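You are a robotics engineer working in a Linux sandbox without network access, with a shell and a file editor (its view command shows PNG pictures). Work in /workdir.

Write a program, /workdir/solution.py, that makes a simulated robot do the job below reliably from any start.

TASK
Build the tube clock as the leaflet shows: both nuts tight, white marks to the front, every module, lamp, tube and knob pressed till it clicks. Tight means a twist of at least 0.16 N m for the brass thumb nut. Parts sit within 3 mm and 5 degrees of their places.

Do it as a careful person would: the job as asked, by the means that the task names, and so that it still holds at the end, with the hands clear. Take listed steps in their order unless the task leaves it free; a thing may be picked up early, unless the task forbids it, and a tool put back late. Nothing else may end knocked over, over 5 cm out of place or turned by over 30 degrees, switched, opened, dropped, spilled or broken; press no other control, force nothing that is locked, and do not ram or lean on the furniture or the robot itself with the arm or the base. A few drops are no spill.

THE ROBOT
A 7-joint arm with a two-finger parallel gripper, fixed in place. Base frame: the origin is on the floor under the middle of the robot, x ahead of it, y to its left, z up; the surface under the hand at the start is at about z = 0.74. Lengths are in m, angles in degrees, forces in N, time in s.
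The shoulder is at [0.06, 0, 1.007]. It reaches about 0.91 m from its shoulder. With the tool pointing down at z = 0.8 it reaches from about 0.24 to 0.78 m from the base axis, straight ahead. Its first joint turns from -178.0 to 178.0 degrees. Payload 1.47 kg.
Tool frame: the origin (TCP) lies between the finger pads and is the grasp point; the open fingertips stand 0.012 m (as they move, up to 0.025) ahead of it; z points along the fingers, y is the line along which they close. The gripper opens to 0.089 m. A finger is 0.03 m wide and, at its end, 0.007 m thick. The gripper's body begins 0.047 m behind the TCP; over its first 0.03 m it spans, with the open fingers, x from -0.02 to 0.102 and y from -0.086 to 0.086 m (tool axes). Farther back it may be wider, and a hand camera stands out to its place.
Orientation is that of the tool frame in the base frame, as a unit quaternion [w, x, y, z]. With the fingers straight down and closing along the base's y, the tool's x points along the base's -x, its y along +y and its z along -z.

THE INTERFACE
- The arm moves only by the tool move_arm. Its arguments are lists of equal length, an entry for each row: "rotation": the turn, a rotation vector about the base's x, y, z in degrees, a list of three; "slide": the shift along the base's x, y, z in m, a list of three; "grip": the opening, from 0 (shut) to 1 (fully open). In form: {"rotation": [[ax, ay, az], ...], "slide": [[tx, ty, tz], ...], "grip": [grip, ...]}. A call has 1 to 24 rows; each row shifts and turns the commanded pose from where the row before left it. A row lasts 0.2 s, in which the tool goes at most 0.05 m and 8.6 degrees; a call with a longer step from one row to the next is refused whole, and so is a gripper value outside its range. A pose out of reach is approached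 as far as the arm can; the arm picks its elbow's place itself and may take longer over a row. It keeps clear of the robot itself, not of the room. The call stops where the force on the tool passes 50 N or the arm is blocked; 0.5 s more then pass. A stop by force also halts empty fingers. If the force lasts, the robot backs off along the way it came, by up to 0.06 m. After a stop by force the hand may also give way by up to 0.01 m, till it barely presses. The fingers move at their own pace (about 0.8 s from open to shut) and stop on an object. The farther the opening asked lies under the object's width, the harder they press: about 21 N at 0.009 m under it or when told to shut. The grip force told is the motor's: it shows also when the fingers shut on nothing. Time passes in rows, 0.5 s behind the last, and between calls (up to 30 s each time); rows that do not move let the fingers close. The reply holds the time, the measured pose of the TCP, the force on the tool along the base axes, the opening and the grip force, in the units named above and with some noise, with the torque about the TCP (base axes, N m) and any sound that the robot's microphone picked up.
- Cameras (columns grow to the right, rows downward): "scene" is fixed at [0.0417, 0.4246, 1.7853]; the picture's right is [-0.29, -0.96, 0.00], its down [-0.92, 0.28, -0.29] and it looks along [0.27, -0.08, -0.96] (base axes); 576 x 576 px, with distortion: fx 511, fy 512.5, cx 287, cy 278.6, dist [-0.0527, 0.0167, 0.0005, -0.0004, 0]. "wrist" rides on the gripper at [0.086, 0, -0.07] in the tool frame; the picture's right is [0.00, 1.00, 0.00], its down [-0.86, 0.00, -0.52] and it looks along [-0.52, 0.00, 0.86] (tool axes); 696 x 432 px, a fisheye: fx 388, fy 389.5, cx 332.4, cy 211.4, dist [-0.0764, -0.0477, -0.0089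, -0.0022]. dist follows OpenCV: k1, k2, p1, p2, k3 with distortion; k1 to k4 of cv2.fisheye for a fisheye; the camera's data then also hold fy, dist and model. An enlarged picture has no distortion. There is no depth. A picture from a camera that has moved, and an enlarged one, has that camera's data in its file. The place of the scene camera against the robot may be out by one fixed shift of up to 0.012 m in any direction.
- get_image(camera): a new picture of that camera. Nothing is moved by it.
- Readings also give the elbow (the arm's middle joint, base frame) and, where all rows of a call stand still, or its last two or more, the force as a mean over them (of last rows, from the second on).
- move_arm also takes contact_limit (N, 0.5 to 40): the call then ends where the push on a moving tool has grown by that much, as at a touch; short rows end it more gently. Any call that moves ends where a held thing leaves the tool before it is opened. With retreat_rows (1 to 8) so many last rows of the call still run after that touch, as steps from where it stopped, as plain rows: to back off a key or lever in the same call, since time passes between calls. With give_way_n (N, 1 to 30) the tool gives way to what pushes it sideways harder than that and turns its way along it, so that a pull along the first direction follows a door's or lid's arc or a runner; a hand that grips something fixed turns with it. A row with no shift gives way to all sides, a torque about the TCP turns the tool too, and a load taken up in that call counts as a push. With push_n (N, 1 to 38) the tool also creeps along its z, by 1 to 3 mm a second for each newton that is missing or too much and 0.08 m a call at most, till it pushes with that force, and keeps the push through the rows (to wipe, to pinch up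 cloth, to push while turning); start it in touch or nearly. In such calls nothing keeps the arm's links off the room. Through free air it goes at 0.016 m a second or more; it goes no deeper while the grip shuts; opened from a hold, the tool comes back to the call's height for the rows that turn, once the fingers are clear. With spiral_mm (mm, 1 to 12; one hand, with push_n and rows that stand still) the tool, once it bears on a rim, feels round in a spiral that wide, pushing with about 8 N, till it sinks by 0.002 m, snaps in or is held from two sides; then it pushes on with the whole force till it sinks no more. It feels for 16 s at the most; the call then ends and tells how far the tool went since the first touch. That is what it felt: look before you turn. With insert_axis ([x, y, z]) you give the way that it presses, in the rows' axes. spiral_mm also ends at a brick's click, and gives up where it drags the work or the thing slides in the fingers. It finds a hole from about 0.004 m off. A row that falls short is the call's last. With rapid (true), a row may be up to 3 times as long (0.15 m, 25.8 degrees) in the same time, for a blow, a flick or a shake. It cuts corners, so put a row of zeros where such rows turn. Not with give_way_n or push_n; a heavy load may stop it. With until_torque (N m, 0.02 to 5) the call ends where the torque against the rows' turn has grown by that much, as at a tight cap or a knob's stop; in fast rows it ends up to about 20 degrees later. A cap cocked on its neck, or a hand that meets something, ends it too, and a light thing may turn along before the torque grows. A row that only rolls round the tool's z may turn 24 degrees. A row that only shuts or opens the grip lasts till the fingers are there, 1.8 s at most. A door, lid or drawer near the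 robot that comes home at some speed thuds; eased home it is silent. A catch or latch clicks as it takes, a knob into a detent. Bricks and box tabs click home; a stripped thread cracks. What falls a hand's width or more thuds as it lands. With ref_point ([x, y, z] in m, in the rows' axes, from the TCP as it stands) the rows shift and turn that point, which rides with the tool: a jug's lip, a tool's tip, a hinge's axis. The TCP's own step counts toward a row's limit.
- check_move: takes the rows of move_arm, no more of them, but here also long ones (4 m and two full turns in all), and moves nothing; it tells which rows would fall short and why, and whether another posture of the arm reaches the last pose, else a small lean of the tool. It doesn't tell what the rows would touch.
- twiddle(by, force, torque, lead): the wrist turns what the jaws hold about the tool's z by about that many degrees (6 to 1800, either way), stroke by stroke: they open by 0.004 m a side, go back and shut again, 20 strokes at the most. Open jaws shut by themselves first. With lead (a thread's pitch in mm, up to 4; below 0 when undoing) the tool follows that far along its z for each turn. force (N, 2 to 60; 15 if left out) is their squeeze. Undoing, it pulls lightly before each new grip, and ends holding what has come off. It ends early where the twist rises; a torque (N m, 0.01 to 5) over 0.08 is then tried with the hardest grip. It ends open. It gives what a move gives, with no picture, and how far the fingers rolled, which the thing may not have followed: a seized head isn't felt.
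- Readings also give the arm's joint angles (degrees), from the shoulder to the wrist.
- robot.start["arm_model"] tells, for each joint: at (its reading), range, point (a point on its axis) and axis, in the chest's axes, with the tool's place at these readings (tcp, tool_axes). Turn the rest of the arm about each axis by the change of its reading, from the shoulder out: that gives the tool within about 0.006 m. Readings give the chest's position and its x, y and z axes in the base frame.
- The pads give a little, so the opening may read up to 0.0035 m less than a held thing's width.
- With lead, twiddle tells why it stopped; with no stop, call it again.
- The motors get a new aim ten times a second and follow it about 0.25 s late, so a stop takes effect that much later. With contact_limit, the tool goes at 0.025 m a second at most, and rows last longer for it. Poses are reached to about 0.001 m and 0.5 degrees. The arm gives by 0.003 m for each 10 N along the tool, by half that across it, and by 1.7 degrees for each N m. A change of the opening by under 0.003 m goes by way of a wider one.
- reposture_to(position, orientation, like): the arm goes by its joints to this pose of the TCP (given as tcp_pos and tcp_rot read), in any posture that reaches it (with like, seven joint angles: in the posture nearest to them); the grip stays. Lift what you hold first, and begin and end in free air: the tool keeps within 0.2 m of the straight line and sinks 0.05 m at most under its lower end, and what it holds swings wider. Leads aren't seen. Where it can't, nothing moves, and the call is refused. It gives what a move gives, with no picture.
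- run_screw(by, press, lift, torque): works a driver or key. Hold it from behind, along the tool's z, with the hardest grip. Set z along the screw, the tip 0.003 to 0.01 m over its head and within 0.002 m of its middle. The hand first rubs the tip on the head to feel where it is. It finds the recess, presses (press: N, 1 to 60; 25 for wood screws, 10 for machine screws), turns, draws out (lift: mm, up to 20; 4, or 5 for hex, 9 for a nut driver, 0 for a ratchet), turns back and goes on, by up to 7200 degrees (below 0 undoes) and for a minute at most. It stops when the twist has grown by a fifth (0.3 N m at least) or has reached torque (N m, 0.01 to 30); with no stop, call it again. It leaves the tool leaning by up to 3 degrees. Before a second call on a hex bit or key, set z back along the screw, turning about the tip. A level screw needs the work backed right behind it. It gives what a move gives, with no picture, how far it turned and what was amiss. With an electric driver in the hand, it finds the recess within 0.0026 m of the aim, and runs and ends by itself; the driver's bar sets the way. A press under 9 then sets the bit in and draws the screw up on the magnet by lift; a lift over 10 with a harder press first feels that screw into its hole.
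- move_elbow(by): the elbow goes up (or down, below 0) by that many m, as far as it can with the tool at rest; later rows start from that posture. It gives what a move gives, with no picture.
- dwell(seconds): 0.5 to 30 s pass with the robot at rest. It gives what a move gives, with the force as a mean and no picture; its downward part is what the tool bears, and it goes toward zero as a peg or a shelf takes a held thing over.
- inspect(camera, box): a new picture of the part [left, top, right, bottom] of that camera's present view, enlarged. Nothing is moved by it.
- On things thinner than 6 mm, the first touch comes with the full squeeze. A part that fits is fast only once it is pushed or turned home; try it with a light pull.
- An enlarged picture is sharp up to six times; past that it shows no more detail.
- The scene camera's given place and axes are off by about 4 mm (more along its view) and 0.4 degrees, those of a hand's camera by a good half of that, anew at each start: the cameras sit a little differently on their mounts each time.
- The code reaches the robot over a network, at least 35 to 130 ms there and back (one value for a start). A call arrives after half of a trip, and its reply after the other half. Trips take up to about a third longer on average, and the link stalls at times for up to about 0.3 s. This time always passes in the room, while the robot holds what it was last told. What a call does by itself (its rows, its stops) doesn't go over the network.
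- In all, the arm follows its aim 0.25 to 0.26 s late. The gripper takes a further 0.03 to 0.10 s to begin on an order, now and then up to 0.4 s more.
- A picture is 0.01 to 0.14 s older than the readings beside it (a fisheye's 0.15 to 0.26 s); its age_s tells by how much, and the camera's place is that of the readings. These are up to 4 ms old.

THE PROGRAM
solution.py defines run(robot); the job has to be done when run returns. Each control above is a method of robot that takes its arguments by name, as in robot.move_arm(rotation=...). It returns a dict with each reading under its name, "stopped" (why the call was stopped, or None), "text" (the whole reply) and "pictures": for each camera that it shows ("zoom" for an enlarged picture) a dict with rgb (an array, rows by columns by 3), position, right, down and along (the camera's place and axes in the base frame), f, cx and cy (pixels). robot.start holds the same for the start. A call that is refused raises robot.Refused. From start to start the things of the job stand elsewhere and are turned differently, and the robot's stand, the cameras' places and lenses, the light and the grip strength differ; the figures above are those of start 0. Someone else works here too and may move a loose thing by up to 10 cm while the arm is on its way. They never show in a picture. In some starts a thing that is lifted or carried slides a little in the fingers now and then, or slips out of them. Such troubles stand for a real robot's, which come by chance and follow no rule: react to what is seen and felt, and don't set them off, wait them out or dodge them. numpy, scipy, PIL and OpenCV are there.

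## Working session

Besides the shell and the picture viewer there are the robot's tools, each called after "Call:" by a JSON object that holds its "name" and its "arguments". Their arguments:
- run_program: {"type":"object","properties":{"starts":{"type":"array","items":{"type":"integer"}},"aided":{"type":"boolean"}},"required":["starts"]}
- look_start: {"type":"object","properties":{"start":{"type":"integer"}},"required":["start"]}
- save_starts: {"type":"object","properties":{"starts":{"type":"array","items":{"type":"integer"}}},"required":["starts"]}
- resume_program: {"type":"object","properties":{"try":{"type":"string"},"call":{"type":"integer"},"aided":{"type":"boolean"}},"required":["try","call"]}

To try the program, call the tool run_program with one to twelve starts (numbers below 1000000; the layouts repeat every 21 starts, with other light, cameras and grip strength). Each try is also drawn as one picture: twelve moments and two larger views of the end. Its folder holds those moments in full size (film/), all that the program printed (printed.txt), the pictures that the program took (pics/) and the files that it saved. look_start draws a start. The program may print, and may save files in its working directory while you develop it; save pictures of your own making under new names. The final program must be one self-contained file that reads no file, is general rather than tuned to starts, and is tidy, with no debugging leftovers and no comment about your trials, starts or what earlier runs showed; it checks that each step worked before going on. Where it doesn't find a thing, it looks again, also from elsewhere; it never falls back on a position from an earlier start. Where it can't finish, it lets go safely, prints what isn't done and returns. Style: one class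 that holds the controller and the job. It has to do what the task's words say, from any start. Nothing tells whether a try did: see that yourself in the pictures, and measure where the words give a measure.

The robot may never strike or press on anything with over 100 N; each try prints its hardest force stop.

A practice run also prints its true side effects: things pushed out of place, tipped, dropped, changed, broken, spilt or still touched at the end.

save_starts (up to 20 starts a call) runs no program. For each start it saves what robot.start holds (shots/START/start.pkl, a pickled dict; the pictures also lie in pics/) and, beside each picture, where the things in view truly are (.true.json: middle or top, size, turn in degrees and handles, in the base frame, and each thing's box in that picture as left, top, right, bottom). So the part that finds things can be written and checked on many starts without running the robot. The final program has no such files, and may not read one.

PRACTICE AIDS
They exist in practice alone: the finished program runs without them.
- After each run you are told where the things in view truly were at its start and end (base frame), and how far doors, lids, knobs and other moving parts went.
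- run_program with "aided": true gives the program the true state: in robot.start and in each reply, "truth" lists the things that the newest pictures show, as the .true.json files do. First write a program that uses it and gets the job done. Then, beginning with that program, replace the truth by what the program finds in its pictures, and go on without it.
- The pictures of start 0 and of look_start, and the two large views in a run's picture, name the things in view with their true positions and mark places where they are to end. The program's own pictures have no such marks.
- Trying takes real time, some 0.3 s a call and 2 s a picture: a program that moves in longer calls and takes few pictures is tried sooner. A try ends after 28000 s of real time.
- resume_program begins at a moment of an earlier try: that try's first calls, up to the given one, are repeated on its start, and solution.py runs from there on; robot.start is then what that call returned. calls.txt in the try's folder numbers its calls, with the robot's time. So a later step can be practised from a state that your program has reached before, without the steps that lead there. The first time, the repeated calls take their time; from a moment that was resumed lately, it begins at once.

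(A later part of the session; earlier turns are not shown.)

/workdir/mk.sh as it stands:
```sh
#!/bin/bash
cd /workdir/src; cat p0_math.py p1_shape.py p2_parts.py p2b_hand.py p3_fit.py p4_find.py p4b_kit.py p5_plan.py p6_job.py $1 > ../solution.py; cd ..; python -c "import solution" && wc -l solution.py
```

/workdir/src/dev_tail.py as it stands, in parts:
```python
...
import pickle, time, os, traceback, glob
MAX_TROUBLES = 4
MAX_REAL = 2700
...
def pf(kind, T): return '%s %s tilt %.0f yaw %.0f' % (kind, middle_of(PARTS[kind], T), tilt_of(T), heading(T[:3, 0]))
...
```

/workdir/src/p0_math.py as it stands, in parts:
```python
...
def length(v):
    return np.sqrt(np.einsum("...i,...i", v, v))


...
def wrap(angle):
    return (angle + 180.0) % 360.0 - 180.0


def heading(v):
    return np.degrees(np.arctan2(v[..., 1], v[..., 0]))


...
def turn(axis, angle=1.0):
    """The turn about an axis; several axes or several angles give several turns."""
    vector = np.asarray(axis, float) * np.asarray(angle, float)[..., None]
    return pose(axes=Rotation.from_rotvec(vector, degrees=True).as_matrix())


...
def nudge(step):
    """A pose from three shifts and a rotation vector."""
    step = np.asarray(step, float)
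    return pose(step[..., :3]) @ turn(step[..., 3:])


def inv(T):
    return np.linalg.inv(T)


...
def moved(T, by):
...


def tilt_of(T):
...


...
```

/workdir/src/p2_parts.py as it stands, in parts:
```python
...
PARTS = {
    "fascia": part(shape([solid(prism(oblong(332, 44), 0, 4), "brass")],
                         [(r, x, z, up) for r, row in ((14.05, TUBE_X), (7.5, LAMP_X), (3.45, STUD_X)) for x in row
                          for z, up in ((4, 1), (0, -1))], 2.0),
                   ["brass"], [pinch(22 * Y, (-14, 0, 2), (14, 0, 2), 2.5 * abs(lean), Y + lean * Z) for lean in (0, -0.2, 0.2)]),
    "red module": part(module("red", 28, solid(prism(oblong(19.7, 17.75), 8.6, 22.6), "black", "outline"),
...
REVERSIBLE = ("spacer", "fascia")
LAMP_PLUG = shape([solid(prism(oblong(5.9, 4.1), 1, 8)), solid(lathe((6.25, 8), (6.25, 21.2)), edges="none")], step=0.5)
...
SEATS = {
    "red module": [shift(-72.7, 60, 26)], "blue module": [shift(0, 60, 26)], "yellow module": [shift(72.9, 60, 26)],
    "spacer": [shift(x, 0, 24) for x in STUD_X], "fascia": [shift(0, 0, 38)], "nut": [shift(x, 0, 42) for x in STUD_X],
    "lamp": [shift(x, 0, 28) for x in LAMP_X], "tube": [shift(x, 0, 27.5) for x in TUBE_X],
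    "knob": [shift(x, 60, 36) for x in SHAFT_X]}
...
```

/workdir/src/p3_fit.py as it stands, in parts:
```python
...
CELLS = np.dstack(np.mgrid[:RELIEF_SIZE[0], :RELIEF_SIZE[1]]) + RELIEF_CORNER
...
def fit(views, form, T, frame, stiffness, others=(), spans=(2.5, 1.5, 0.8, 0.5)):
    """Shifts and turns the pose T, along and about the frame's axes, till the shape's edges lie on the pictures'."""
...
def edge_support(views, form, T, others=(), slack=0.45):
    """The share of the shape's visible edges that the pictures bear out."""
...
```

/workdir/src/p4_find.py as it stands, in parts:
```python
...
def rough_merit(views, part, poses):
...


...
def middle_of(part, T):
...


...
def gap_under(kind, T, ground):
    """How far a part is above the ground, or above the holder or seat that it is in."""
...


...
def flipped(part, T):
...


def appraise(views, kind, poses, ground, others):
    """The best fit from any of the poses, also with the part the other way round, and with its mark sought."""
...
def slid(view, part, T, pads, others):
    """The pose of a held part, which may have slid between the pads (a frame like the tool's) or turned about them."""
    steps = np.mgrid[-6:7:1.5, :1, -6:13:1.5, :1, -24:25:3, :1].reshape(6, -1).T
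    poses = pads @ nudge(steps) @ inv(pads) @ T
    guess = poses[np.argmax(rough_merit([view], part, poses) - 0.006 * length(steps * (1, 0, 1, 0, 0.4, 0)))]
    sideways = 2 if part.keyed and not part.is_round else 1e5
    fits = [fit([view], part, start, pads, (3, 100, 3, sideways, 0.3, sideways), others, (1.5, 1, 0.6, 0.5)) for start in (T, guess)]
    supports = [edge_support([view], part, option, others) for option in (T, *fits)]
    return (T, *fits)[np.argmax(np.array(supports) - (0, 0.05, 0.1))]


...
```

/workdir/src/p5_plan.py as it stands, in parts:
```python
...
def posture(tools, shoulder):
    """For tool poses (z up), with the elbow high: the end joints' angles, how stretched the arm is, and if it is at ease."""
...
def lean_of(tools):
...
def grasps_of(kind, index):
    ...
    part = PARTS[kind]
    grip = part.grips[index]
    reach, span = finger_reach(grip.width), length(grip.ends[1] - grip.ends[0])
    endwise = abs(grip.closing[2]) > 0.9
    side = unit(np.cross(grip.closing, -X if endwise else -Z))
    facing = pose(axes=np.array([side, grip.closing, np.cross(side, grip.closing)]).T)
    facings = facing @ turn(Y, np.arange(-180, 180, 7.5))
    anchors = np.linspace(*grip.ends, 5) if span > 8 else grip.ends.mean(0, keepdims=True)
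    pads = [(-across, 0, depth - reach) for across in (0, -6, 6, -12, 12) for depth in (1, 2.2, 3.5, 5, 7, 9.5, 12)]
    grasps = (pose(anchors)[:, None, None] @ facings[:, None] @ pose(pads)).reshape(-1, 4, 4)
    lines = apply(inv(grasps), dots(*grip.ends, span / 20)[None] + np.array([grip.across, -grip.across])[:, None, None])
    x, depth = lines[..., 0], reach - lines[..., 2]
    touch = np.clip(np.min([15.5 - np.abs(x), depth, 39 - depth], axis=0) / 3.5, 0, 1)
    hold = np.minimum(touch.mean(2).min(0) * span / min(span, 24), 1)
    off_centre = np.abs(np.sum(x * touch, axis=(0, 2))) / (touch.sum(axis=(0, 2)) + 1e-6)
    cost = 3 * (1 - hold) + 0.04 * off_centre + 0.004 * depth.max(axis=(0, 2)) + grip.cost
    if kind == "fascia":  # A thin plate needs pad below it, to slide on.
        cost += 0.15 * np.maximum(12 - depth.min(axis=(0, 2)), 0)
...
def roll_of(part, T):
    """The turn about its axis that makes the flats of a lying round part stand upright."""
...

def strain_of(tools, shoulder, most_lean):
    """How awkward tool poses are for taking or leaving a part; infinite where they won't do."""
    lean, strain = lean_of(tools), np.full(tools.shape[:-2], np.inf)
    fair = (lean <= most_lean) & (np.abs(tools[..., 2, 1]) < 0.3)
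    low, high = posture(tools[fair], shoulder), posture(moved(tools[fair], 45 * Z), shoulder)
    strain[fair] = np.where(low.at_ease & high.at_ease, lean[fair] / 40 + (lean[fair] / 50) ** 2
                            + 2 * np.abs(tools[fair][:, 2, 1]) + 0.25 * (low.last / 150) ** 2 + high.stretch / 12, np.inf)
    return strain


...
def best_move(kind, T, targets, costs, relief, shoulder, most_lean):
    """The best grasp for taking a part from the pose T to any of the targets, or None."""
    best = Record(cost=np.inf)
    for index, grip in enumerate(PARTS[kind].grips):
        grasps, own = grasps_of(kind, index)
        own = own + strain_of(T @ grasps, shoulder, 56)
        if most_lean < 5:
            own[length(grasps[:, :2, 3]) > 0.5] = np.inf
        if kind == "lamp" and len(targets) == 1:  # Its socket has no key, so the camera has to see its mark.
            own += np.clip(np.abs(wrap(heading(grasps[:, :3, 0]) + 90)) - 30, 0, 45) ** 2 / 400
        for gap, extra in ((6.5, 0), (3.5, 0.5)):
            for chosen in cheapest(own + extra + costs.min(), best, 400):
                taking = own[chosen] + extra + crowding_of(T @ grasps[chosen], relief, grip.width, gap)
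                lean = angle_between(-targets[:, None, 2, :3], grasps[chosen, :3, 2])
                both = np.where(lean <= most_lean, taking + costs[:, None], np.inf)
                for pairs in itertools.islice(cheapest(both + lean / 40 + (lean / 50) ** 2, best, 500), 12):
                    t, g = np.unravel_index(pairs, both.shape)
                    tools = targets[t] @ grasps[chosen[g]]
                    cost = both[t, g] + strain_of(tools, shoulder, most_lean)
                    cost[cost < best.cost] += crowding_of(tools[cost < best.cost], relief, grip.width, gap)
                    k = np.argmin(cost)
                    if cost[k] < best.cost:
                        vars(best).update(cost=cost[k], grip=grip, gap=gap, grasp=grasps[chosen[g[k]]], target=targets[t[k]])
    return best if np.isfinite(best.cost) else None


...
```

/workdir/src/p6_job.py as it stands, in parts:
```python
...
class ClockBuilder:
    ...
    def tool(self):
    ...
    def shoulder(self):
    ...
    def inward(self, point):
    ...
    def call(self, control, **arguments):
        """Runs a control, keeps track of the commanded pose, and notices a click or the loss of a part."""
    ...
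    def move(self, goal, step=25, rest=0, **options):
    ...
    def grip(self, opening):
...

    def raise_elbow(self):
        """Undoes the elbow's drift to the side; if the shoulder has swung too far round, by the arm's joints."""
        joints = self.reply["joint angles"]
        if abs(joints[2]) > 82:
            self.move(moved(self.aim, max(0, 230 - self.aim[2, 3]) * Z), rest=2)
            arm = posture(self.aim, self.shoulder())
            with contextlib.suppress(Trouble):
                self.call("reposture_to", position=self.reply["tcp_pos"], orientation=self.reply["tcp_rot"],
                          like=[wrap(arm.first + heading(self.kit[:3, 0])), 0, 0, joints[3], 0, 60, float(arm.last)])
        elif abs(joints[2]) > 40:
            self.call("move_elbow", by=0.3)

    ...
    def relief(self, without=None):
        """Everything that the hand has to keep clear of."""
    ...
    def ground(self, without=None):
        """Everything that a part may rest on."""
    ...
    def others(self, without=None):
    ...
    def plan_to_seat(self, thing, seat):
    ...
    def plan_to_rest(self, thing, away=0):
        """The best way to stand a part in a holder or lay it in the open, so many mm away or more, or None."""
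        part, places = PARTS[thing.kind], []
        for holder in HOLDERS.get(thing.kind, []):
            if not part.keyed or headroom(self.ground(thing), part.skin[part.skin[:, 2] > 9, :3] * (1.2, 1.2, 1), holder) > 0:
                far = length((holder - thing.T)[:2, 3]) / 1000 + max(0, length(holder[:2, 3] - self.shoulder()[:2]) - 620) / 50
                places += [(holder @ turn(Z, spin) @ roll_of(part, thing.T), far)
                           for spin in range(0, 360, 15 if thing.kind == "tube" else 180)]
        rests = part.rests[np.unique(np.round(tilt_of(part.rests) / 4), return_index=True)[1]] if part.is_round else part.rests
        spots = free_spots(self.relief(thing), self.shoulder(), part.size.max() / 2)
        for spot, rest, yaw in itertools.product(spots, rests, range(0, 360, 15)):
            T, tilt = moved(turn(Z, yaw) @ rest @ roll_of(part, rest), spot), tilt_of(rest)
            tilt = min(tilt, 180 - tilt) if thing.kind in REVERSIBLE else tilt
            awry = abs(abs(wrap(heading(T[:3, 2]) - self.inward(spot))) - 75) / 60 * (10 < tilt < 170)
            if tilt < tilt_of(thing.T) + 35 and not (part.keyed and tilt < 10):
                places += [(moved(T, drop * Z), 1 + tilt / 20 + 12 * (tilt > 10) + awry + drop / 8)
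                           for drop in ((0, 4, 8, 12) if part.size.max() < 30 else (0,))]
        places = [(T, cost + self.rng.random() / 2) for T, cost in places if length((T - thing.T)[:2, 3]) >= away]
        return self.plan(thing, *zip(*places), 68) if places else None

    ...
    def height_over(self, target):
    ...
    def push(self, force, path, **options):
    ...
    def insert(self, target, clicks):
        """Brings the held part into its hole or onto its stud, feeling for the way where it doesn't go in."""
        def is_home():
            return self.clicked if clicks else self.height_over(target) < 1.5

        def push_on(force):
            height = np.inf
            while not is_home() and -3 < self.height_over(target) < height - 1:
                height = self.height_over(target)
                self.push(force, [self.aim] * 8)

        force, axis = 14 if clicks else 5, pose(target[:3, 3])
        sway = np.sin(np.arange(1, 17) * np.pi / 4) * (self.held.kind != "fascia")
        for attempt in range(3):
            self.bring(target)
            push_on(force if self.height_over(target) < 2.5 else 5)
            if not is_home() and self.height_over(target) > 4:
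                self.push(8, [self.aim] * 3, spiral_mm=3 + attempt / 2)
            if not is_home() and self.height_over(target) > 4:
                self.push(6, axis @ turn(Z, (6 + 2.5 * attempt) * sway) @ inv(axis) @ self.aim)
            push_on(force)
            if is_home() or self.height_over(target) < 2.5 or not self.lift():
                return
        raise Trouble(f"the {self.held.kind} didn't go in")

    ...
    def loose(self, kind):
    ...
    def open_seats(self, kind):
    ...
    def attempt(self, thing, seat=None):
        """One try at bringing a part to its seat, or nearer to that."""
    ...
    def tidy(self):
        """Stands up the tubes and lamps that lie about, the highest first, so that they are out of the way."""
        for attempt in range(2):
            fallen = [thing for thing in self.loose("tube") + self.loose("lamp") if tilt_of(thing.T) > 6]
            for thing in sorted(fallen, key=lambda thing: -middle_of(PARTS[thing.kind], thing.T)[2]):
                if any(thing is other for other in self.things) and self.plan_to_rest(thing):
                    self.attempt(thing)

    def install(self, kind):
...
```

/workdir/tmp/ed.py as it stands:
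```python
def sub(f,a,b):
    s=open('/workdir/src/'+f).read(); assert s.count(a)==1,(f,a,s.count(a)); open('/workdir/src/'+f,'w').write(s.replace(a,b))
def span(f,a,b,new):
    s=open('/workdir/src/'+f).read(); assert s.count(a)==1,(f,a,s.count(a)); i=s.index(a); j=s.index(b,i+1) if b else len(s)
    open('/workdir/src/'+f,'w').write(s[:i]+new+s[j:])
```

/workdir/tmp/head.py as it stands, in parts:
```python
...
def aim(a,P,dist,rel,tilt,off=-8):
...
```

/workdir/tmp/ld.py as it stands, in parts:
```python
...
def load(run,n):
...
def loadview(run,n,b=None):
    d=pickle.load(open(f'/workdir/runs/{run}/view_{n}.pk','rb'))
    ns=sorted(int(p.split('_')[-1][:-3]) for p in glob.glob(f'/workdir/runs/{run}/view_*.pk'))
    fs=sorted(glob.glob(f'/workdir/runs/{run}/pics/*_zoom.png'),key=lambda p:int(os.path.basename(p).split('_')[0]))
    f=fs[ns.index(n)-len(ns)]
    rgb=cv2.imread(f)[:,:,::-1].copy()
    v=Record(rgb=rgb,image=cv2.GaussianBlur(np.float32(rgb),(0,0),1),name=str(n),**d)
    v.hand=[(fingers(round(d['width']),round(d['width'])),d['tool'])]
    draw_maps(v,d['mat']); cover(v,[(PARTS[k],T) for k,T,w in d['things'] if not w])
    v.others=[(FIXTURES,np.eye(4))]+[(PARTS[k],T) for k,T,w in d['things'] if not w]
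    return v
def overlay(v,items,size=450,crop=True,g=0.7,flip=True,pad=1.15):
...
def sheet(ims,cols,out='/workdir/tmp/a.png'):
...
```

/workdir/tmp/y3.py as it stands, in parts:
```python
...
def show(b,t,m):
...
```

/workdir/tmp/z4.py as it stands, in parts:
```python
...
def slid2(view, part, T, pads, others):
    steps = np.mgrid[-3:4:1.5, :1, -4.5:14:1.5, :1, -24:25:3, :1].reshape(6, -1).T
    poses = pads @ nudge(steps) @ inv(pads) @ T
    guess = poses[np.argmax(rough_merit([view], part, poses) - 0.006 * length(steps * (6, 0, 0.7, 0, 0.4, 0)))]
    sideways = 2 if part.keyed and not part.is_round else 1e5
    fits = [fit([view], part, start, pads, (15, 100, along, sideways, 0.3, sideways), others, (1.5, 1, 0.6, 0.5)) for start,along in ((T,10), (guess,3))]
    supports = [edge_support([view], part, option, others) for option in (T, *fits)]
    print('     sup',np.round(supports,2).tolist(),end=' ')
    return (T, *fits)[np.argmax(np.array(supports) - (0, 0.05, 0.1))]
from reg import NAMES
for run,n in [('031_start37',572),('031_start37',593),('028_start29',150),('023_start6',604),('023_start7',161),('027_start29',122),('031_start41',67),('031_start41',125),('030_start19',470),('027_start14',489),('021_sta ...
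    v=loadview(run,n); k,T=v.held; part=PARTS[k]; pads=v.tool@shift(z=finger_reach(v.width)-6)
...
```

```bash
cd /workdir/tmp; cat > e.py <<'E'
from ed import *
span('p4_find.py','''    steps = np.mgrid[-6:7:1.5''','''    supports = ''','''    steps = np.mgrid[-3:4:1.5, :1, -4.5:14:1.5, :1, -24:25:3, :1].reshape(6, -1).T
    poses = pads @ nudge(steps) @ inv(pads) @ T
    guess = poses[np.argmax(rough_merit([view], part, poses) - 0.006 * length(steps * (5, 0, 0.7, 0, 0.4, 0)))]
    sideways = 2 if part.keyed and not part.is_round else 1e5
    fits = [fit([view], part, start, pads, (12, 100, along, sideways, 0.3, sideways), others, (1.5, 1, 0.6, 0.5))
            for start, along in ((T, 10), (guess, 3))]
''')
sub('p5_plan.py','''def strain_of(tools, shoulder, most_lean):''','''def strain_of(tools, shoulder, most_lean, most_slant=0.3):''')
sub('p5_plan.py','''(np.abs(tools[..., 2, 1]) < 0.3)''','''(np.abs(tools[..., 2, 1]) < most_slant)''')
sub('p5_plan.py','''    best = Record(cost=np.inf)
''','''    best, most_slant = Record(cost=np.inf), 0.3 if PARTS[kind].is_round else 0.6
''')
sub('p5_plan.py','''strain_of(T @ grasps, shoulder, 56)''','''strain_of(T @ grasps, shoulder, 56, most_slant)''')
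sub('p5_plan.py','''strain_of(tools, shoulder, most_lean)
                    cost[''','''strain_of(tools, shoulder, most_lean, most_slant)
                    cost[''')
sub('p5_plan.py','''    pads = [(-across, 0, depth - reach) for across in (0, -6, 6, -12, 12) for depth in (1, 2.2, 3.5, 5, 7, 9.5, 12)]
''','''    depths = (1, 2.2, 3.5, 5, 7, 9.5) + (12,) * (kind == "fascia")
    pads = [(-across, 0, depth - reach) for across in (0, -6, 6, -12, 12) for depth in depths]
''')
sub('p6_job.py','''1 + tilt / 20 + 12 * (tilt > 10) + awry + drop / 8)''','''1 + tilt / 20 + 12 * (tilt > 10) + 8 * (tilt > 140) + awry + drop / 8)''')
span('p6_job.py','''    def raise_elbow(self):''','''        elif abs(joints[2]) > 40:''','''    def raise_elbow(self):
        """Undoes the elbow's drift to the side; by the arm's joints if it has swung far round or is stretched out."""
        joints = self.reply["joint angles"]
        if abs(joints[2]) > 82 or joints[3] < 22:
            self.move(moved(self.aim, max(0, 230 - self.aim[2, 3]) * Z), rest=2)
            goal = moved(self.tool(), 70 * (joints[3] < 22) * turn(Z, self.inward(self.aim[:3, 3]))[:3, 0])
            arm = posture(goal, self.shoulder())
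            with contextlib.suppress(Trouble):
                self.call("reposture_to", position=((self.kit @ goal)[:3, 3] / 1000).tolist(), orientation=self.reply["tcp_rot"],
                          like=[wrap(arm.first + heading(self.kit[:3, 0])), 20, 0, 90, 0, 60, float(arm.last)])
''')
sub('p6_job.py','''            if not is_home() and self.height_over(target) > 4:
                self.push(8,''','''            if not is_home() and self.height_over(target) > 4 - 1.5 * attempt:
                self.push(8,''')
E
python e.py; cd ..; ./mk.sh dev_tail.py; cd tmp; cat > ch.py <<'E'
from ld import *
def chain(run,n,kind,T,verbose=False):
    b=load(run,n); b.gap_made=False
    t=b.loose(kind)[0]; t.T=T; t.mark=0; out=['%d'%tilt_of(T)]; t0=time.time()
    for step in range(6):
        if tilt_of(t.T)<6: t.mark=1
        m=b.plan_to_seat(t,b.open_seats(kind)[0])
        if m: out.append('SEAT(%.1f)'%m.cost); break
        m=b.plan_to_rest(t)
        if not m: out.append('STUCK'); break
        G=t.T@m.grasp
        t.T=moved(m.target,-np.clip(gap_under(kind,m.target,b.ground(t)),0,15)*Z)
        if kind in REVERSIBLE and tilt_of(t.T)>90: t.T=flipped(PARTS[kind],t.T)
        out.append('%d(%.1f w%.0f l%.0f>%.0f)'%(tilt_of(t.T),m.cost,m.grip.width,lean_of(G),lean_of(m.target@m.grasp)))
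    print(kind,middle_of(PARTS[kind],T)[:2].round(),' '.join(out),'%.0fs'%(time.time()-t0),flush=True)
def state_for(run,kind):
    ns=sorted(int(p.split('_')[-1][:-3]) for p in glob.glob(f'/workdir/runs/{run}/state_*.pk'))
    for n in ns[1:]:
        b=load(run,n)
        if [k for k in SEATS if b.open_seats(k)][0]==kind: return n
if __name__=='__main__':
    run=sys.argv[1]; rng=np.random.default_rng(int(sys.argv[2]))
    for kind in sys.argv[3:]:
        part=PARTS[kind]; n=state_for(run,kind); b=load(run,n); t=b.loose(kind)[0]
        rests=part.rests[np.unique(np.round(tilt_of(part.rests)/4),return_index=True)[1]]
        if kind=='fascia': rests=rests[:1]
        room=cv2.distanceTransform(np.uint8(b.relief(t)==0),cv2.DIST_L2,5)
        for R in rests:
            for rep in range(2):
                c=CELLS[room>min(part.size.max()/2+6,0.9*room.max())]; at=np.r_[c[rng.integers(len(c))],0]
                chain(run,n,kind,moved(turn(Z,rng.uniform(0,360))@R@(turn(Z,rng.uniform(0,360)) if kind=='lamp' and 10<tilt_of(R)<170 else np.eye(4)),at))
E
(timeout 550 python ch.py 030_start17 0 "blue module" "red module" nut knob > o1.txt 2>&1 &  timeout 550 python ch.py 030_start19 0 "yellow module" lamp spacer tube > o2.txt 2>&1; wait); cat o1.txt o2.txt
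```

```text
1882 solution.py
blue module [307. -37.] 0 SEAT(1.7) 31s
blue module [162. 143.] 0 SEAT(2.1) 0s
blue module [-349. -121.] 32 SEAT(4.8) 0s
blue module [-394. -121.] 32 SEAT(5.1) 0s
blue module [-40. 150.] 108 108(24.8 w44 l4>4) 108(23.1 w44 l4>4) 0(15.0 w44 l41>68) SEAT(1.7) 8s
blue module [110. 148.] 108 108(23.4 w44 l4>4) 108(23.1 w44 l4>4) 0(15.0 w44 l41>68) SEAT(1.7) 8s
blue module [ 42. 148.] 179 108(27.1 w44 l15>56) 108(23.1 w44 l4>4) 0(15.2 w44 l41>68) SEAT(1.7) 6s
blue module [ 366. -108.] 179 108(26.7 w44 l7>64) 108(23.1 w44 l4>4) 0(15.2 w44 l41>68) SEAT(1.7) 8s
red module [-195.  -91.] 0 SEAT(1.1) 10s
red module [313. -52.] 0 SEAT(1.0) 0s
red module [306.  66.] 32 32(20.4 w44 l5>5) SEAT(4.4) 1s
red module [-286.   64.] 32 32(20.1 w44 l10>10) SEAT(4.4) 1s
red module [-341.  -29.] 101 101(21.1 w20 l19>19) 0(8.4 w20 l42>60) SEAT(1.1) 5s
red module [-224.  -48.] 101 101(20.5 w20 l12>12) 0(8.4 w20 l42>60) SEAT(1.1) 7s
red module [-401.  -92.] 109 STUCK 1s
red module [-315.  -42.] 109 109(23.2 w44 l3>3) 109(23.2 w44 l3>3) 109(23.2 w44 l3>3) 109(23.3 w44 l3>3) 109(23.3 w44 l3>3) 109(23.2 w44 l3>3) 14s
red module [-244.   62.] 130 130(23.5 w28 l3>3) 130(23.5 w28 l4>4) 130(23.5 w28 l4>4) 130(23.6 w28 l4>4) 130(23.5 w28 l4>4) 130(23.6 w28 l4>4) 17s
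red module [135. 143.] 130 STUCK 1s
red module [279. -45.] 179 130(25.5 w28 l8>42) 130(23.6 w28 l4>4) 130(23.6 w28 l4>4) 130(23.6 w28 l4>4) 130(23.5 w28 l4>4) 130(23.5 w28 l4>4) 18s
red module [ 396. -100.] 179 130(26.2 w28 l0>49) 130(23.6 w28 l4>4) 130(23.6 w28 l4>4) 130(23.6 w28 l4>4) 130(23.5 w28 l4>4) 130(23.5 w28 l4>4) 26s
nut [295. -86.] 0 SEAT(0.1) 6s
nut [192. 136.] 0 SEAT(0.1) 1s
nut [ 64. -99.] 52 0(3.7 w24 l8>45) SEAT(0.1) 2s
nut [210. 126.] 52 0(3.7 w24 l8>45) SEAT(0.1) 2s
nut [ -82. -137.] 89 0(7.0 w24 l38>53) SEAT(0.1) 6s
nut [ -24. -113.] 89 0(6.9 w24 l38>53) SEAT(0.1) 6s
nut [ 20. -99.] 179 89(25.0 w24 l53>38) 0(6.9 w24 l52>38) SEAT(0.1) 18s
nut [-166.  -63.] 179 179(31.8 w24 l0>0) 89(25.0 w24 l53>38) 0(6.9 w24 l52>38) SEAT(0.1) 25s
knob [218. 121.] 0 SEAT(1.1) 6s
knob [ 95. -55.] 0 SEAT(1.9) 1s
knob [-187. -135.] 89 0(11.5 w22 l27>68) SEAT(1.0) 5s
knob [334. 101.] 89 89(18.5 w17 l0>0) 0(11.5 w22 l27>68) SEAT(1.0) 13s
knob [-385.  -90.] 179 179(30.7 w22 l0>0) 89(24.3 w22 l53>38) 89(17.8 w22 l0>0) 0(7.9 w22 l23>68) SEAT(1.0) 54s
knob [-356.  -97.] 179 89(25.7 w22 l45>47) 0(11.6 w22 l27>68) SEAT(1.0) 32s
yellow module [294. -24.] 0 SEAT(1.5) 13s
yellow module [195. -70.] 0 SEAT(1.5) 0s
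yellow module [-362. -122.] 32 SEAT(6.1) 0s
yellow module [-395.  139.] 32 SEAT(6.2) 0s
yellow module [-24. 130.] 94 94(21.8 w28 l3>3) 0(7.0 w16 l35>60) SEAT(1.5) 6s
yellow module [139. 128.] 94 0(7.4 w16 l35>60) SEAT(1.5) 3s
yellow module [ 64. 138.] 121 121(23.8 w44 l1>1) 121(24.0 w44 l1>1) 121(23.9 w44 l1>1) 121(23.9 w44 l1>1) 121(23.9 w44 l1>1) 121(23.9 w44 l1>1) 18s
yellow module [ 354. -109.] 121 121(25.8 w44 l1>1) 121(24.3 w44 l1>1) 121(23.9 w44 l1>1) 121(23.9 w44 l1>1) 121(23.9 w44 l1>1) 121(23.9 w44 l1>1) 14s
yellow module [-199. -131.] 162 121(27.9 w44 l5>36) 121(26.9 w44 l29>29) 121(24.0 w44 l1>1) 121(23.8 w44 l1>1) 121(23.9 w44 l1>1) 121(23.9 w44 l1>1) 14s
yellow module [298. -55.] 162 121(27.4 w44 l17>59) 121(23.9 w44 l1>1) 121(24.0 w44 l1>1) 121(23.8 w44 l1>1) 121(23.9 w44 l1>1) 121(23.9 w44 l1>1) 16s
yellow module [292. -37.] 178 94(25.8 w28 l24>63) 94(20.5 w16 l5>5) 94(20.6 w16 l5>5) 0(11.1 w28 l42>53) SEAT(1.5) 14s
yellow module [-301.  -40.] 178 121(26.5 w44 l15>44) 121(23.8 w44 l1>1) 121(23.9 w44 l1>1) 121(23.8 w44 l1>1) 121(23.9 w44 l1>1) 121(23.9 w44 l1>1) 19s
lamp [-306.   67.] 0 SEAT(0.4) 3s
lamp [-95. -81.] 0 SEAT(0.5) 0s
lamp [-391.  104.] 90 90(22.5 w12 l15>15) 0(8.0 w12 l45>45) SEAT(0.4) 2s
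lamp [-275.  -75.] 90 0(9.4 w12 l45>45) SEAT(0.4) 1s
lamp [ -20. -114.] 179 90(25.0 w12 l38>52) 0(7.9 w12 l45>45) SEAT(0.4) 25s
lamp [ 390. -111.] 179 90(24.9 w12 l45>45) 0(7.9 w12 l45>45) SEAT(0.4) 24s
spacer [392.  83.] 0 SEAT(1.4) 5s
spacer [198.  91.] 0 SEAT(1.4) 1s
spacer [341. -35.] 89 89(18.1 w14 l0>0) 0(9.1 w14 l53>38) SEAT(1.2) 8s
spacer [-337.   61.] 89 89(19.2 w14 l0>0) 0(9.1 w14 l52>38) SEAT(1.2) 10s
spacer [-195.  129.] 179 0(2.2 w14 l0>0) SEAT(1.2) 8s
spacer [-224.   71.] 179 0(2.2 w14 l0>0) SEAT(1.2) 8s
tube [-294.  -53.] 0 SEAT(0.2) 5s
tube [298. -59.] 0 SEAT(0.2) 0s
tube [-187. -108.] 90 0(6.7 w25 l38>53) SEAT(0.2) 4s
tube [-68. -79.] 90 0(11.6 w25 l27>68) SEAT(0.2) 3s
tube [193. -93.] 179 90(23.1 w25 l23>67) 0(6.8 w25 l23>68) SEAT(0.2) 26s
tube [ -41. -103.] 179 90(25.1 w25 l23>67) 0(6.2 w25 l23>68) SEAT(0.2) 23s
```

```bash
cd /workdir/tmp; cat > e.py <<'E'
from ed import *
sub('p6_job.py','''                places += [(moved(T, drop * Z), 1 + tilt / 20 + 12 * (tilt > 10) + 8 * (tilt > 140) + awry + drop / 8)
''','''                turns_to_go = np.sum(tilt > np.array([10, 60, 140]))
                places += [(moved(T, drop * Z), 1 + tilt / 20 + 11 * turns_to_go + awry + drop / 8)
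''')
E
python e.py; cd ..; ./mk.sh dev_tail.py; cd tmp; (timeout 550 python ch.py 030_start17 0 "red module" "blue module" > o1.txt 2>&1 &  timeout 550 python ch.py 030_start19 0 "yellow module" lamp > o2.txt 2>&1; wait); cat o1.txt o2.txt | grep -v '\] 0 SEAT'
```

```text
1883 solution.py
red module [176. 146.] 0 0(7.5 w20 l38>38) SEAT(1.1) 2s
red module [-345. -103.] 32 SEAT(4.9) 0s
red module [-395.  150.] 32 SEAT(5.5) 0s
red module [-26. 143.] 101 101(32.7 w28 l11>11) 0(8.4 w20 l42>60) SEAT(1.1) 4s
red module [122. 144.] 101 101(33.0 w28 l11>11) 0(8.4 w20 l42>60) SEAT(1.1) 6s
red module [ 54. 122.] 109 STUCK 1s
red module [ 367. -111.] 109 32(23.6 w44 l12>65) SEAT(4.4) 3s
red module [-194.  -91.] 130 130(33.6 w28 l4>4) 130(33.5 w28 l4>4) 130(33.5 w28 l4>4) 130(33.6 w28 l4>4) 130(33.5 w28 l4>4) 130(33.6 w28 l4>4) 20s
red module [313. -53.] 130 130(33.5 w28 l3>3) 130(33.5 w28 l4>4) 130(33.5 w28 l4>4) 130(33.6 w28 l4>4) 130(33.5 w28 l4>4) 130(33.6 w28 l4>4) 19s
red module [306.  66.] 179 130(35.3 w28 l23>27) 130(33.6 w28 l4>4) 130(33.6 w28 l4>4) 130(33.6 w28 l4>4) 130(33.5 w28 l4>4) 130(33.5 w28 l4>4) 17s
red module [-286.   64.] 179 109(36.3 w44 l15>56) 32(23.1 w44 l42>35) SEAT(4.4) 6s
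blue module [-400.  -26.] 32 SEAT(5.7) 0s
blue module [-320.  -31.] 32 0(10.2 w44 l2>30) SEAT(1.7) 1s
blue module [-252.  -66.] 108 0(15.3 w44 l41>68) SEAT(1.7) 3s
blue module [123. 139.] 108 108(35.1 w44 l19>19) 32(23.2 w44 l41>35) SEAT(4.9) 3s
blue module [276. 150.] 179 179(46.5 w28 l0>0) 108(37.0 w44 l7>64) 32(23.1 w44 l41>35) SEAT(4.9) 8s
blue module [ 396. -116.] 179 108(36.6 w44 l7>64) 32(23.0 w44 l41>35) SEAT(4.8) 5s
yellow module [-362. -122.] 32 SEAT(6.1) 0s
yellow module [-395.  139.] 32 SEAT(6.2) 0s
yellow module [-24. 130.] 94 94(31.8 w28 l3>3) 0(7.0 w16 l35>60) SEAT(1.5) 5s
yellow module [139. 128.] 94 0(7.4 w16 l35>60) SEAT(1.5) 3s
yellow module [ 64. 138.] 121 32(25.1 w44 l46>43) SEAT(5.1) 3s
yellow module [ 354. -109.] 121 32(24.9 w44 l39>50) SEAT(4.9) 1s
yellow module [-199. -131.] 162 121(37.9 w44 l5>36) 121(36.9 w44 l29>29) 32(24.4 w44 l54>35) SEAT(4.9) 6s
yellow module [298. -55.] 162 121(37.4 w44 l17>59) 32(24.3 w44 l54>35) SEAT(4.9) 6s
yellow module [292. -37.] 178 94(35.8 w28 l24>63) 94(30.5 w16 l5>5) 94(30.6 w16 l5>5) 0(11.1 w28 l42>53) SEAT(1.5) 13s
yellow module [-301.  -40.] 178 121(36.5 w44 l15>44) 32(24.8 w44 l24>65) SEAT(4.9) 8s
lamp [-391.  104.] 90 90(32.5 w12 l15>15) 0(8.0 w12 l45>45) SEAT(0.4) 2s
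lamp [-275.  -75.] 90 0(9.4 w12 l45>45) SEAT(0.4) 1s
lamp [ -20. -114.] 179 90(35.0 w12 l38>52) 0(7.9 w12 l45>45) SEAT(0.4) 17s
lamp [ 390. -111.] 179 90(34.9 w12 l45>45) 0(7.9 w12 l45>45) SEAT(0.4) 19s
```

```bash
cd /workdir/tmp; cat > z5.py <<'E'
from ld import *
from y3 import show
run='031_start41'
for n,vs in ((73,(75,79)),(93,(95,98))):
    b=load(run,n); t=[t for t in b.loose('lamp') if tilt_of(t.T)>6][0]
    print(n,t.T[:3,:3].round(2).tolist()); show(b,t,b.plan_to_rest(t))
    ns=sorted(int(p.split('_')[-1][:-3]) for p in glob.glob(f'/workdir/runs/{run}/view_*.pk'))
    V=[loadview(run,k) for k in ns if n<k<=vs[1]]
    f=appraise(V,'lamp',[t.T],b.ground(t),b.others(t)); print([v.name for v in V],f.T[:3,:3].round(2).tolist(),f.mark)
    print(np.round([edge_support(V,LAMP_PLUG,T,b.others(t)) for T in f.T@turn(Z,np.arange(0,180,12))],2).tolist())
    T0=f.T
    for a in range(0,180,20):
        t.T=T0@turn(Z,a); print(a,end=' '); show(b,t,b.plan_to_rest(t))
sheet([overlay(v,[(PARTS['lamp'],T0),(LAMP_PLUG,T0)],size=600,g=0.5) for v in V],2)
E
python z5.py
```

```text
73 [[-0.98, -0.04, -0.18], [0.17, 0.15, -0.97], [0.07, -0.99, -0.14]]
cost 28.14 w 12 gap 6.5 tip [-0.2  3.5 36.2] lean 8 -> 0 cam 80 -> -14 last -30.0 71.0 to lamp [ 382.7 -114.2    6.2] tilt 90 yaw 76
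['76', '79'] [[-0.98, 0.02, -0.18], [0.18, 0.15, -0.97], [0.01, -0.99, -0.16]] 0.06673272450764973
[0.67, 0.44, 0.36, 0.33, 0.37, 0.4, 0.37, 0.31, 0.25, 0.38, 0.3, 0.28, 0.36, 0.43, 0.52]
0 cost 28.14 w 12 gap 6.5 tip [-0.   3.5 36.2] lean 9 -> 0 cam 80 -> -149 last -32.0 -72.0 to lamp [-208.6 -121.4    6.2] tilt 90 yaw -59
20 cost 28.28 w 12 gap 6.5 tip [ 1.2  3.3 36.2] lean 9 -> 0 cam 80 -> -149 last -32.0 -72.0 to lamp [-280.6  -57.4    6.2] tilt 90 yaw -59
40 cost 28.25 w 12 gap 6.5 tip [ 2.2  2.7 36.2] lean 9 -> 0 cam 80 -> 61 last -32.0 79.0 to lamp [-279.7  -56.4    6.2] tilt 90 yaw 151
60 cost 9.47 w 12 gap 3.5 tip [-2.1 -0.6 24.6] lean 42 -> 60 cam -110 -> 15 last 58.0 159.0 to lamp [375.  -57.   35.1] tilt 0 yaw -0
80 cost 9.35 w 12 gap 6.5 tip [-1.4  0.1 24.3] lean 35 -> 68 cam -107 -> 175 last 74.0 -154.0 to lamp [375.  -57.   35.1] tilt 0 yaw 180
100 cost 9.70 w 12 gap 6.5 tip [-1.2  0.6 24.3] lean 35 -> 68 cam -107 -> 155 last 74.0 -154.0 to lamp [375.  -57.   35.1] tilt 0 yaw 180
120 cost 9.41 w 12 gap 6.5 tip [-1.   1.  24.3] lean 35 -> 68 cam -107 -> 135 last 74.0 -157.0 to lamp [375.  -57.   35.1] tilt 0 yaw 180
140 cost 9.49 w 12 gap 3.5 tip [-0.9  1.9 24.6] lean 42 -> 60 cam -110 -> 115 last 58.0 -157.0 to lamp [375.  -57.   35.1] tilt 0 yaw 180
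160 cost 28.19 w 12 gap 6.5 tip [ 1.2 -3.3 36.2] lean 9 -> 0 cam 80 -> -14 last -32.0 71.0 to lamp [ 382.7 -114.2    6.2] tilt 90 yaw -104
93 [[0.87, 0.06, -0.49], [-0.48, -0.04, -0.87], [-0.07, 1.0, -0.01]]
cost 8.35 w 12 gap 6.5 tip [-0.4  4.9 34.7] lean 45 -> 45 cam 61 -> -86 last 131.0 37.0 to lamp [375.  -57.   35.1] tilt 0 yaw 180
['95', '98'] [[-0.87, 0.13, -0.48], [0.48, -0.06, -0.88], [-0.14, -0.99, -0.01]] 0.5183548132578532
[0.6, 0.44, 0.34, 0.28, 0.23, 0.32, 0.4, 0.36, 0.46, 0.53, 0.49, 0.37, 0.28, 0.34, 0.49]
0 cost 28.15 w 12 gap 6.5 tip [ 0.5  3.5 36.2] lean 0 -> 0 cam 61 -> -149 last 79.0 -72.0 to lamp [-208.6 -121.4    6.2] tilt 90 yaw -59
20 cost 28.20 w 12 gap 6.5 tip [ 1.7  3.1 36.2] lean 0 -> 0 cam 61 -> -149 last 79.0 -72.0 to lamp [-280.6  -57.4    6.2] tilt 90 yaw -59
40 cost 28.25 w 12 gap 6.5 tip [ 2.6  2.3 36.2] lean 0 -> 0 cam 61 -> 61 last 79.0 79.0 to lamp [-279.7  -56.4    6.2] tilt 90 yaw 151
60 cost 7.98 w 12 gap 6.5 tip [-4.6 -1.8 34.7] lean 45 -> 45 cam 61 -> 22 last 131.0 20.0 to lamp [375.  -57.   35.1] tilt 0 yaw 180
80 cost 8.04 w 12 gap 6.5 tip [-4.9 -0.2 34.7] lean 45 -> 45 cam 61 -> 2 last 131.0 28.0 to lamp [375.  -57.   35.1] tilt 0 yaw 180
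100 cost 8.23 w 12 gap 6.5 tip [-4.7  1.5 34.7] lean 45 -> 45 cam 61 -> -18 last 131.0 34.0 to lamp [375.  -57.   35.1] tilt 0 yaw 180
120 cost 8.26 w 12 gap 6.5 tip [-3.9  3.1 34.7] lean 45 -> 45 cam 61 -> -38 last 131.0 38.0 to lamp [375.  -57.   35.1] tilt 0 yaw 180
140 cost 8.02 w 12 gap 6.5 tip [-2.6  4.2 34.7] lean 45 -> 45 cam 61 -> -58 last 131.0 40.0 to lamp [375.  -57.   35.1] tilt 0 yaw 180
160 cost 8.37 w 12 gap 6.5 tip [-1.   4.8 34.7] lean 45 -> 45 cam 61 -> -78 last 131.0 39.0 to lamp [375.  -57.   35.1] tilt 0 yaw 180
```

View /workdir/tmp/a.png

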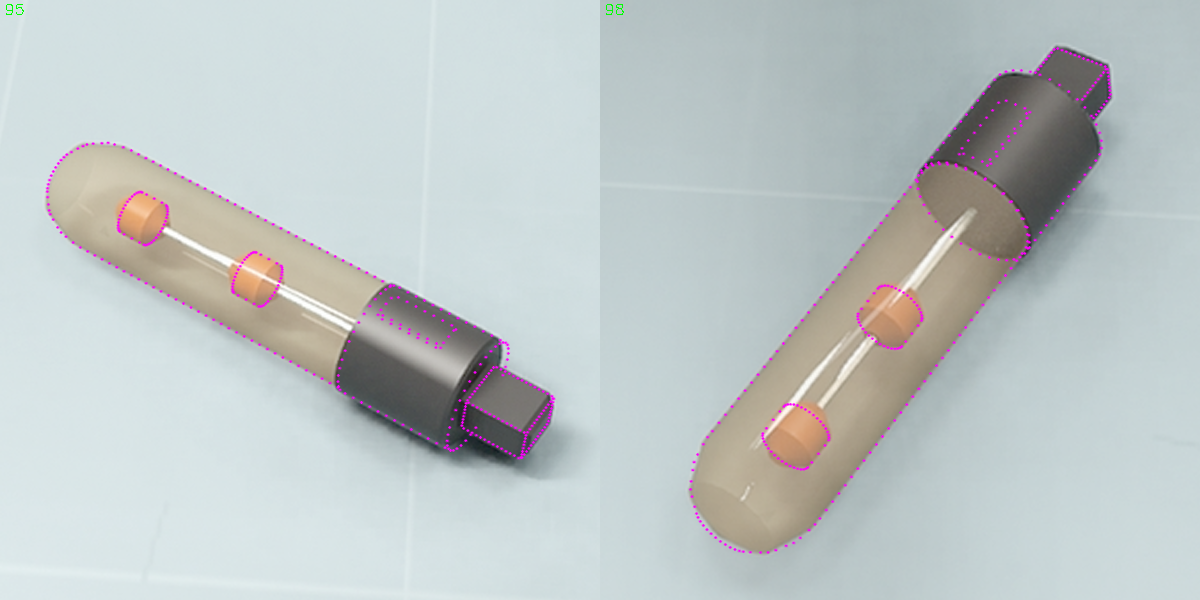

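```bash
cd /workdir/tmp; cat > e.py <<'E'
from ed import *
sub('p6_job.py','''                places += [(holder @ turn(Z, spin) @ roll_of(part, thing.T), far)
                           for spin in range(0, 360, 15 if thing.kind == "tube" else 180)]
''','''                plays = {"tube": range(-90, 90, 15), "lamp": (-12, 0, 12)}.get(thing.kind, [0])
                places += [(holder @ turn(Z, half + play) @ roll_of(part, thing.T), far + abs(play) / 12 * (thing.kind == "lamp"))
                           for half in (0, 180) for play in plays]
''')
sub('p6_job.py','''            if tilt < tilt_of(thing.T) + 35 and not (part.keyed and tilt < 10):
''','''            dead_end = 110 < tilt < 140 and abs(rest[2, 0]) > 0.5
            if tilt < tilt_of(thing.T) + 55 and not (part.keyed and tilt < 10) and not dead_end:
''')
sub('p6_job.py','''                if any(thing is other for other in self.things) and self.plan_to_rest(thing):
                    self.attempt(thing)
''','''                move = any(thing is other for other in self.things) and self.plan_to_rest(thing)
                if move and (attempt == 0 or tilt_of(move.target) < 6):
                    self.attempt(thing)
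''')
sub('dev_tail.py','MAX_TROUBLES = 4','MAX_TROUBLES = 6')
E
python e.py; cd ..; ./mk.sh dev_tail.py; cd tmp; cat > z6.py <<'E'
from ch import *
part=PARTS['red module']; R=[R for R in part.rests if 125<tilt_of(R)<135][0]
n=state_for('030_start17','red module')
for at,yaw in (((-194,-91,0),30),((313,-53,0),140)): chain('030_start17',n,'red module',moved(turn(Z,yaw)@R,at))
from y3 import show
for n in (161,178,212):
    b=load('031_start23',n); t=b.loose('fascia')[0]; print(pf('fascia',t.T)); show(b,t,b.plan_to_seat(t,SEATS['fascia'][0])); show(b,t,b.plan_to_rest(t))
b=load('031_start23',143); t=b.loose('fascia')[0]; print(pf('fascia',t.T)); show(b,t,b.plan_to_seat(t,SEATS['fascia'][0])); show(b,t,b.plan_to_rest(t))
E
python z6.py
```

```text
1886 solution.py
red module [-193.  -91.] 130 179(48.4 w28 l34>15) 109(36.5 w44 l15>56) 32(23.3 w44 l42>35) SEAT(4.4) 21s
red module [313. -53.] 130 179(48.5 w28 l27>23) 101(35.4 w28 l23>56) 101(30.6 w20 l12>12) 101(30.5 w20 l12>12) 101(30.5 w20 l12>12) 0(8.4 w20 l42>60) 25s
fascia [   1.8 -159.5    2.8] tilt 18 yaw -180
none
cost 6.35 w 44 gap 6.5 tip [-12.9   0.    0.3] lean 23 -> 15 cam 175 -> 0 last -2.0 83.0 to fascia [   0. -110.   16.] tilt 0 yaw 0
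fascia [   7.  -152.4    7.2] tilt 29 yaw -1
none
cost 7.69 w 43 gap 6.5 tip [15.3 -0.9 -2.7] lean 23 -> 19 cam 174 -> -177 last -3.0 -55.0 to fascia [   0. -110.   16.] tilt 0 yaw 0
fascia [   7.1 -158.9    2.7] tilt 22 yaw 0
none
none
fascia [   1.9 -168.2   -1. ] tilt 22 yaw 1
none
none
```

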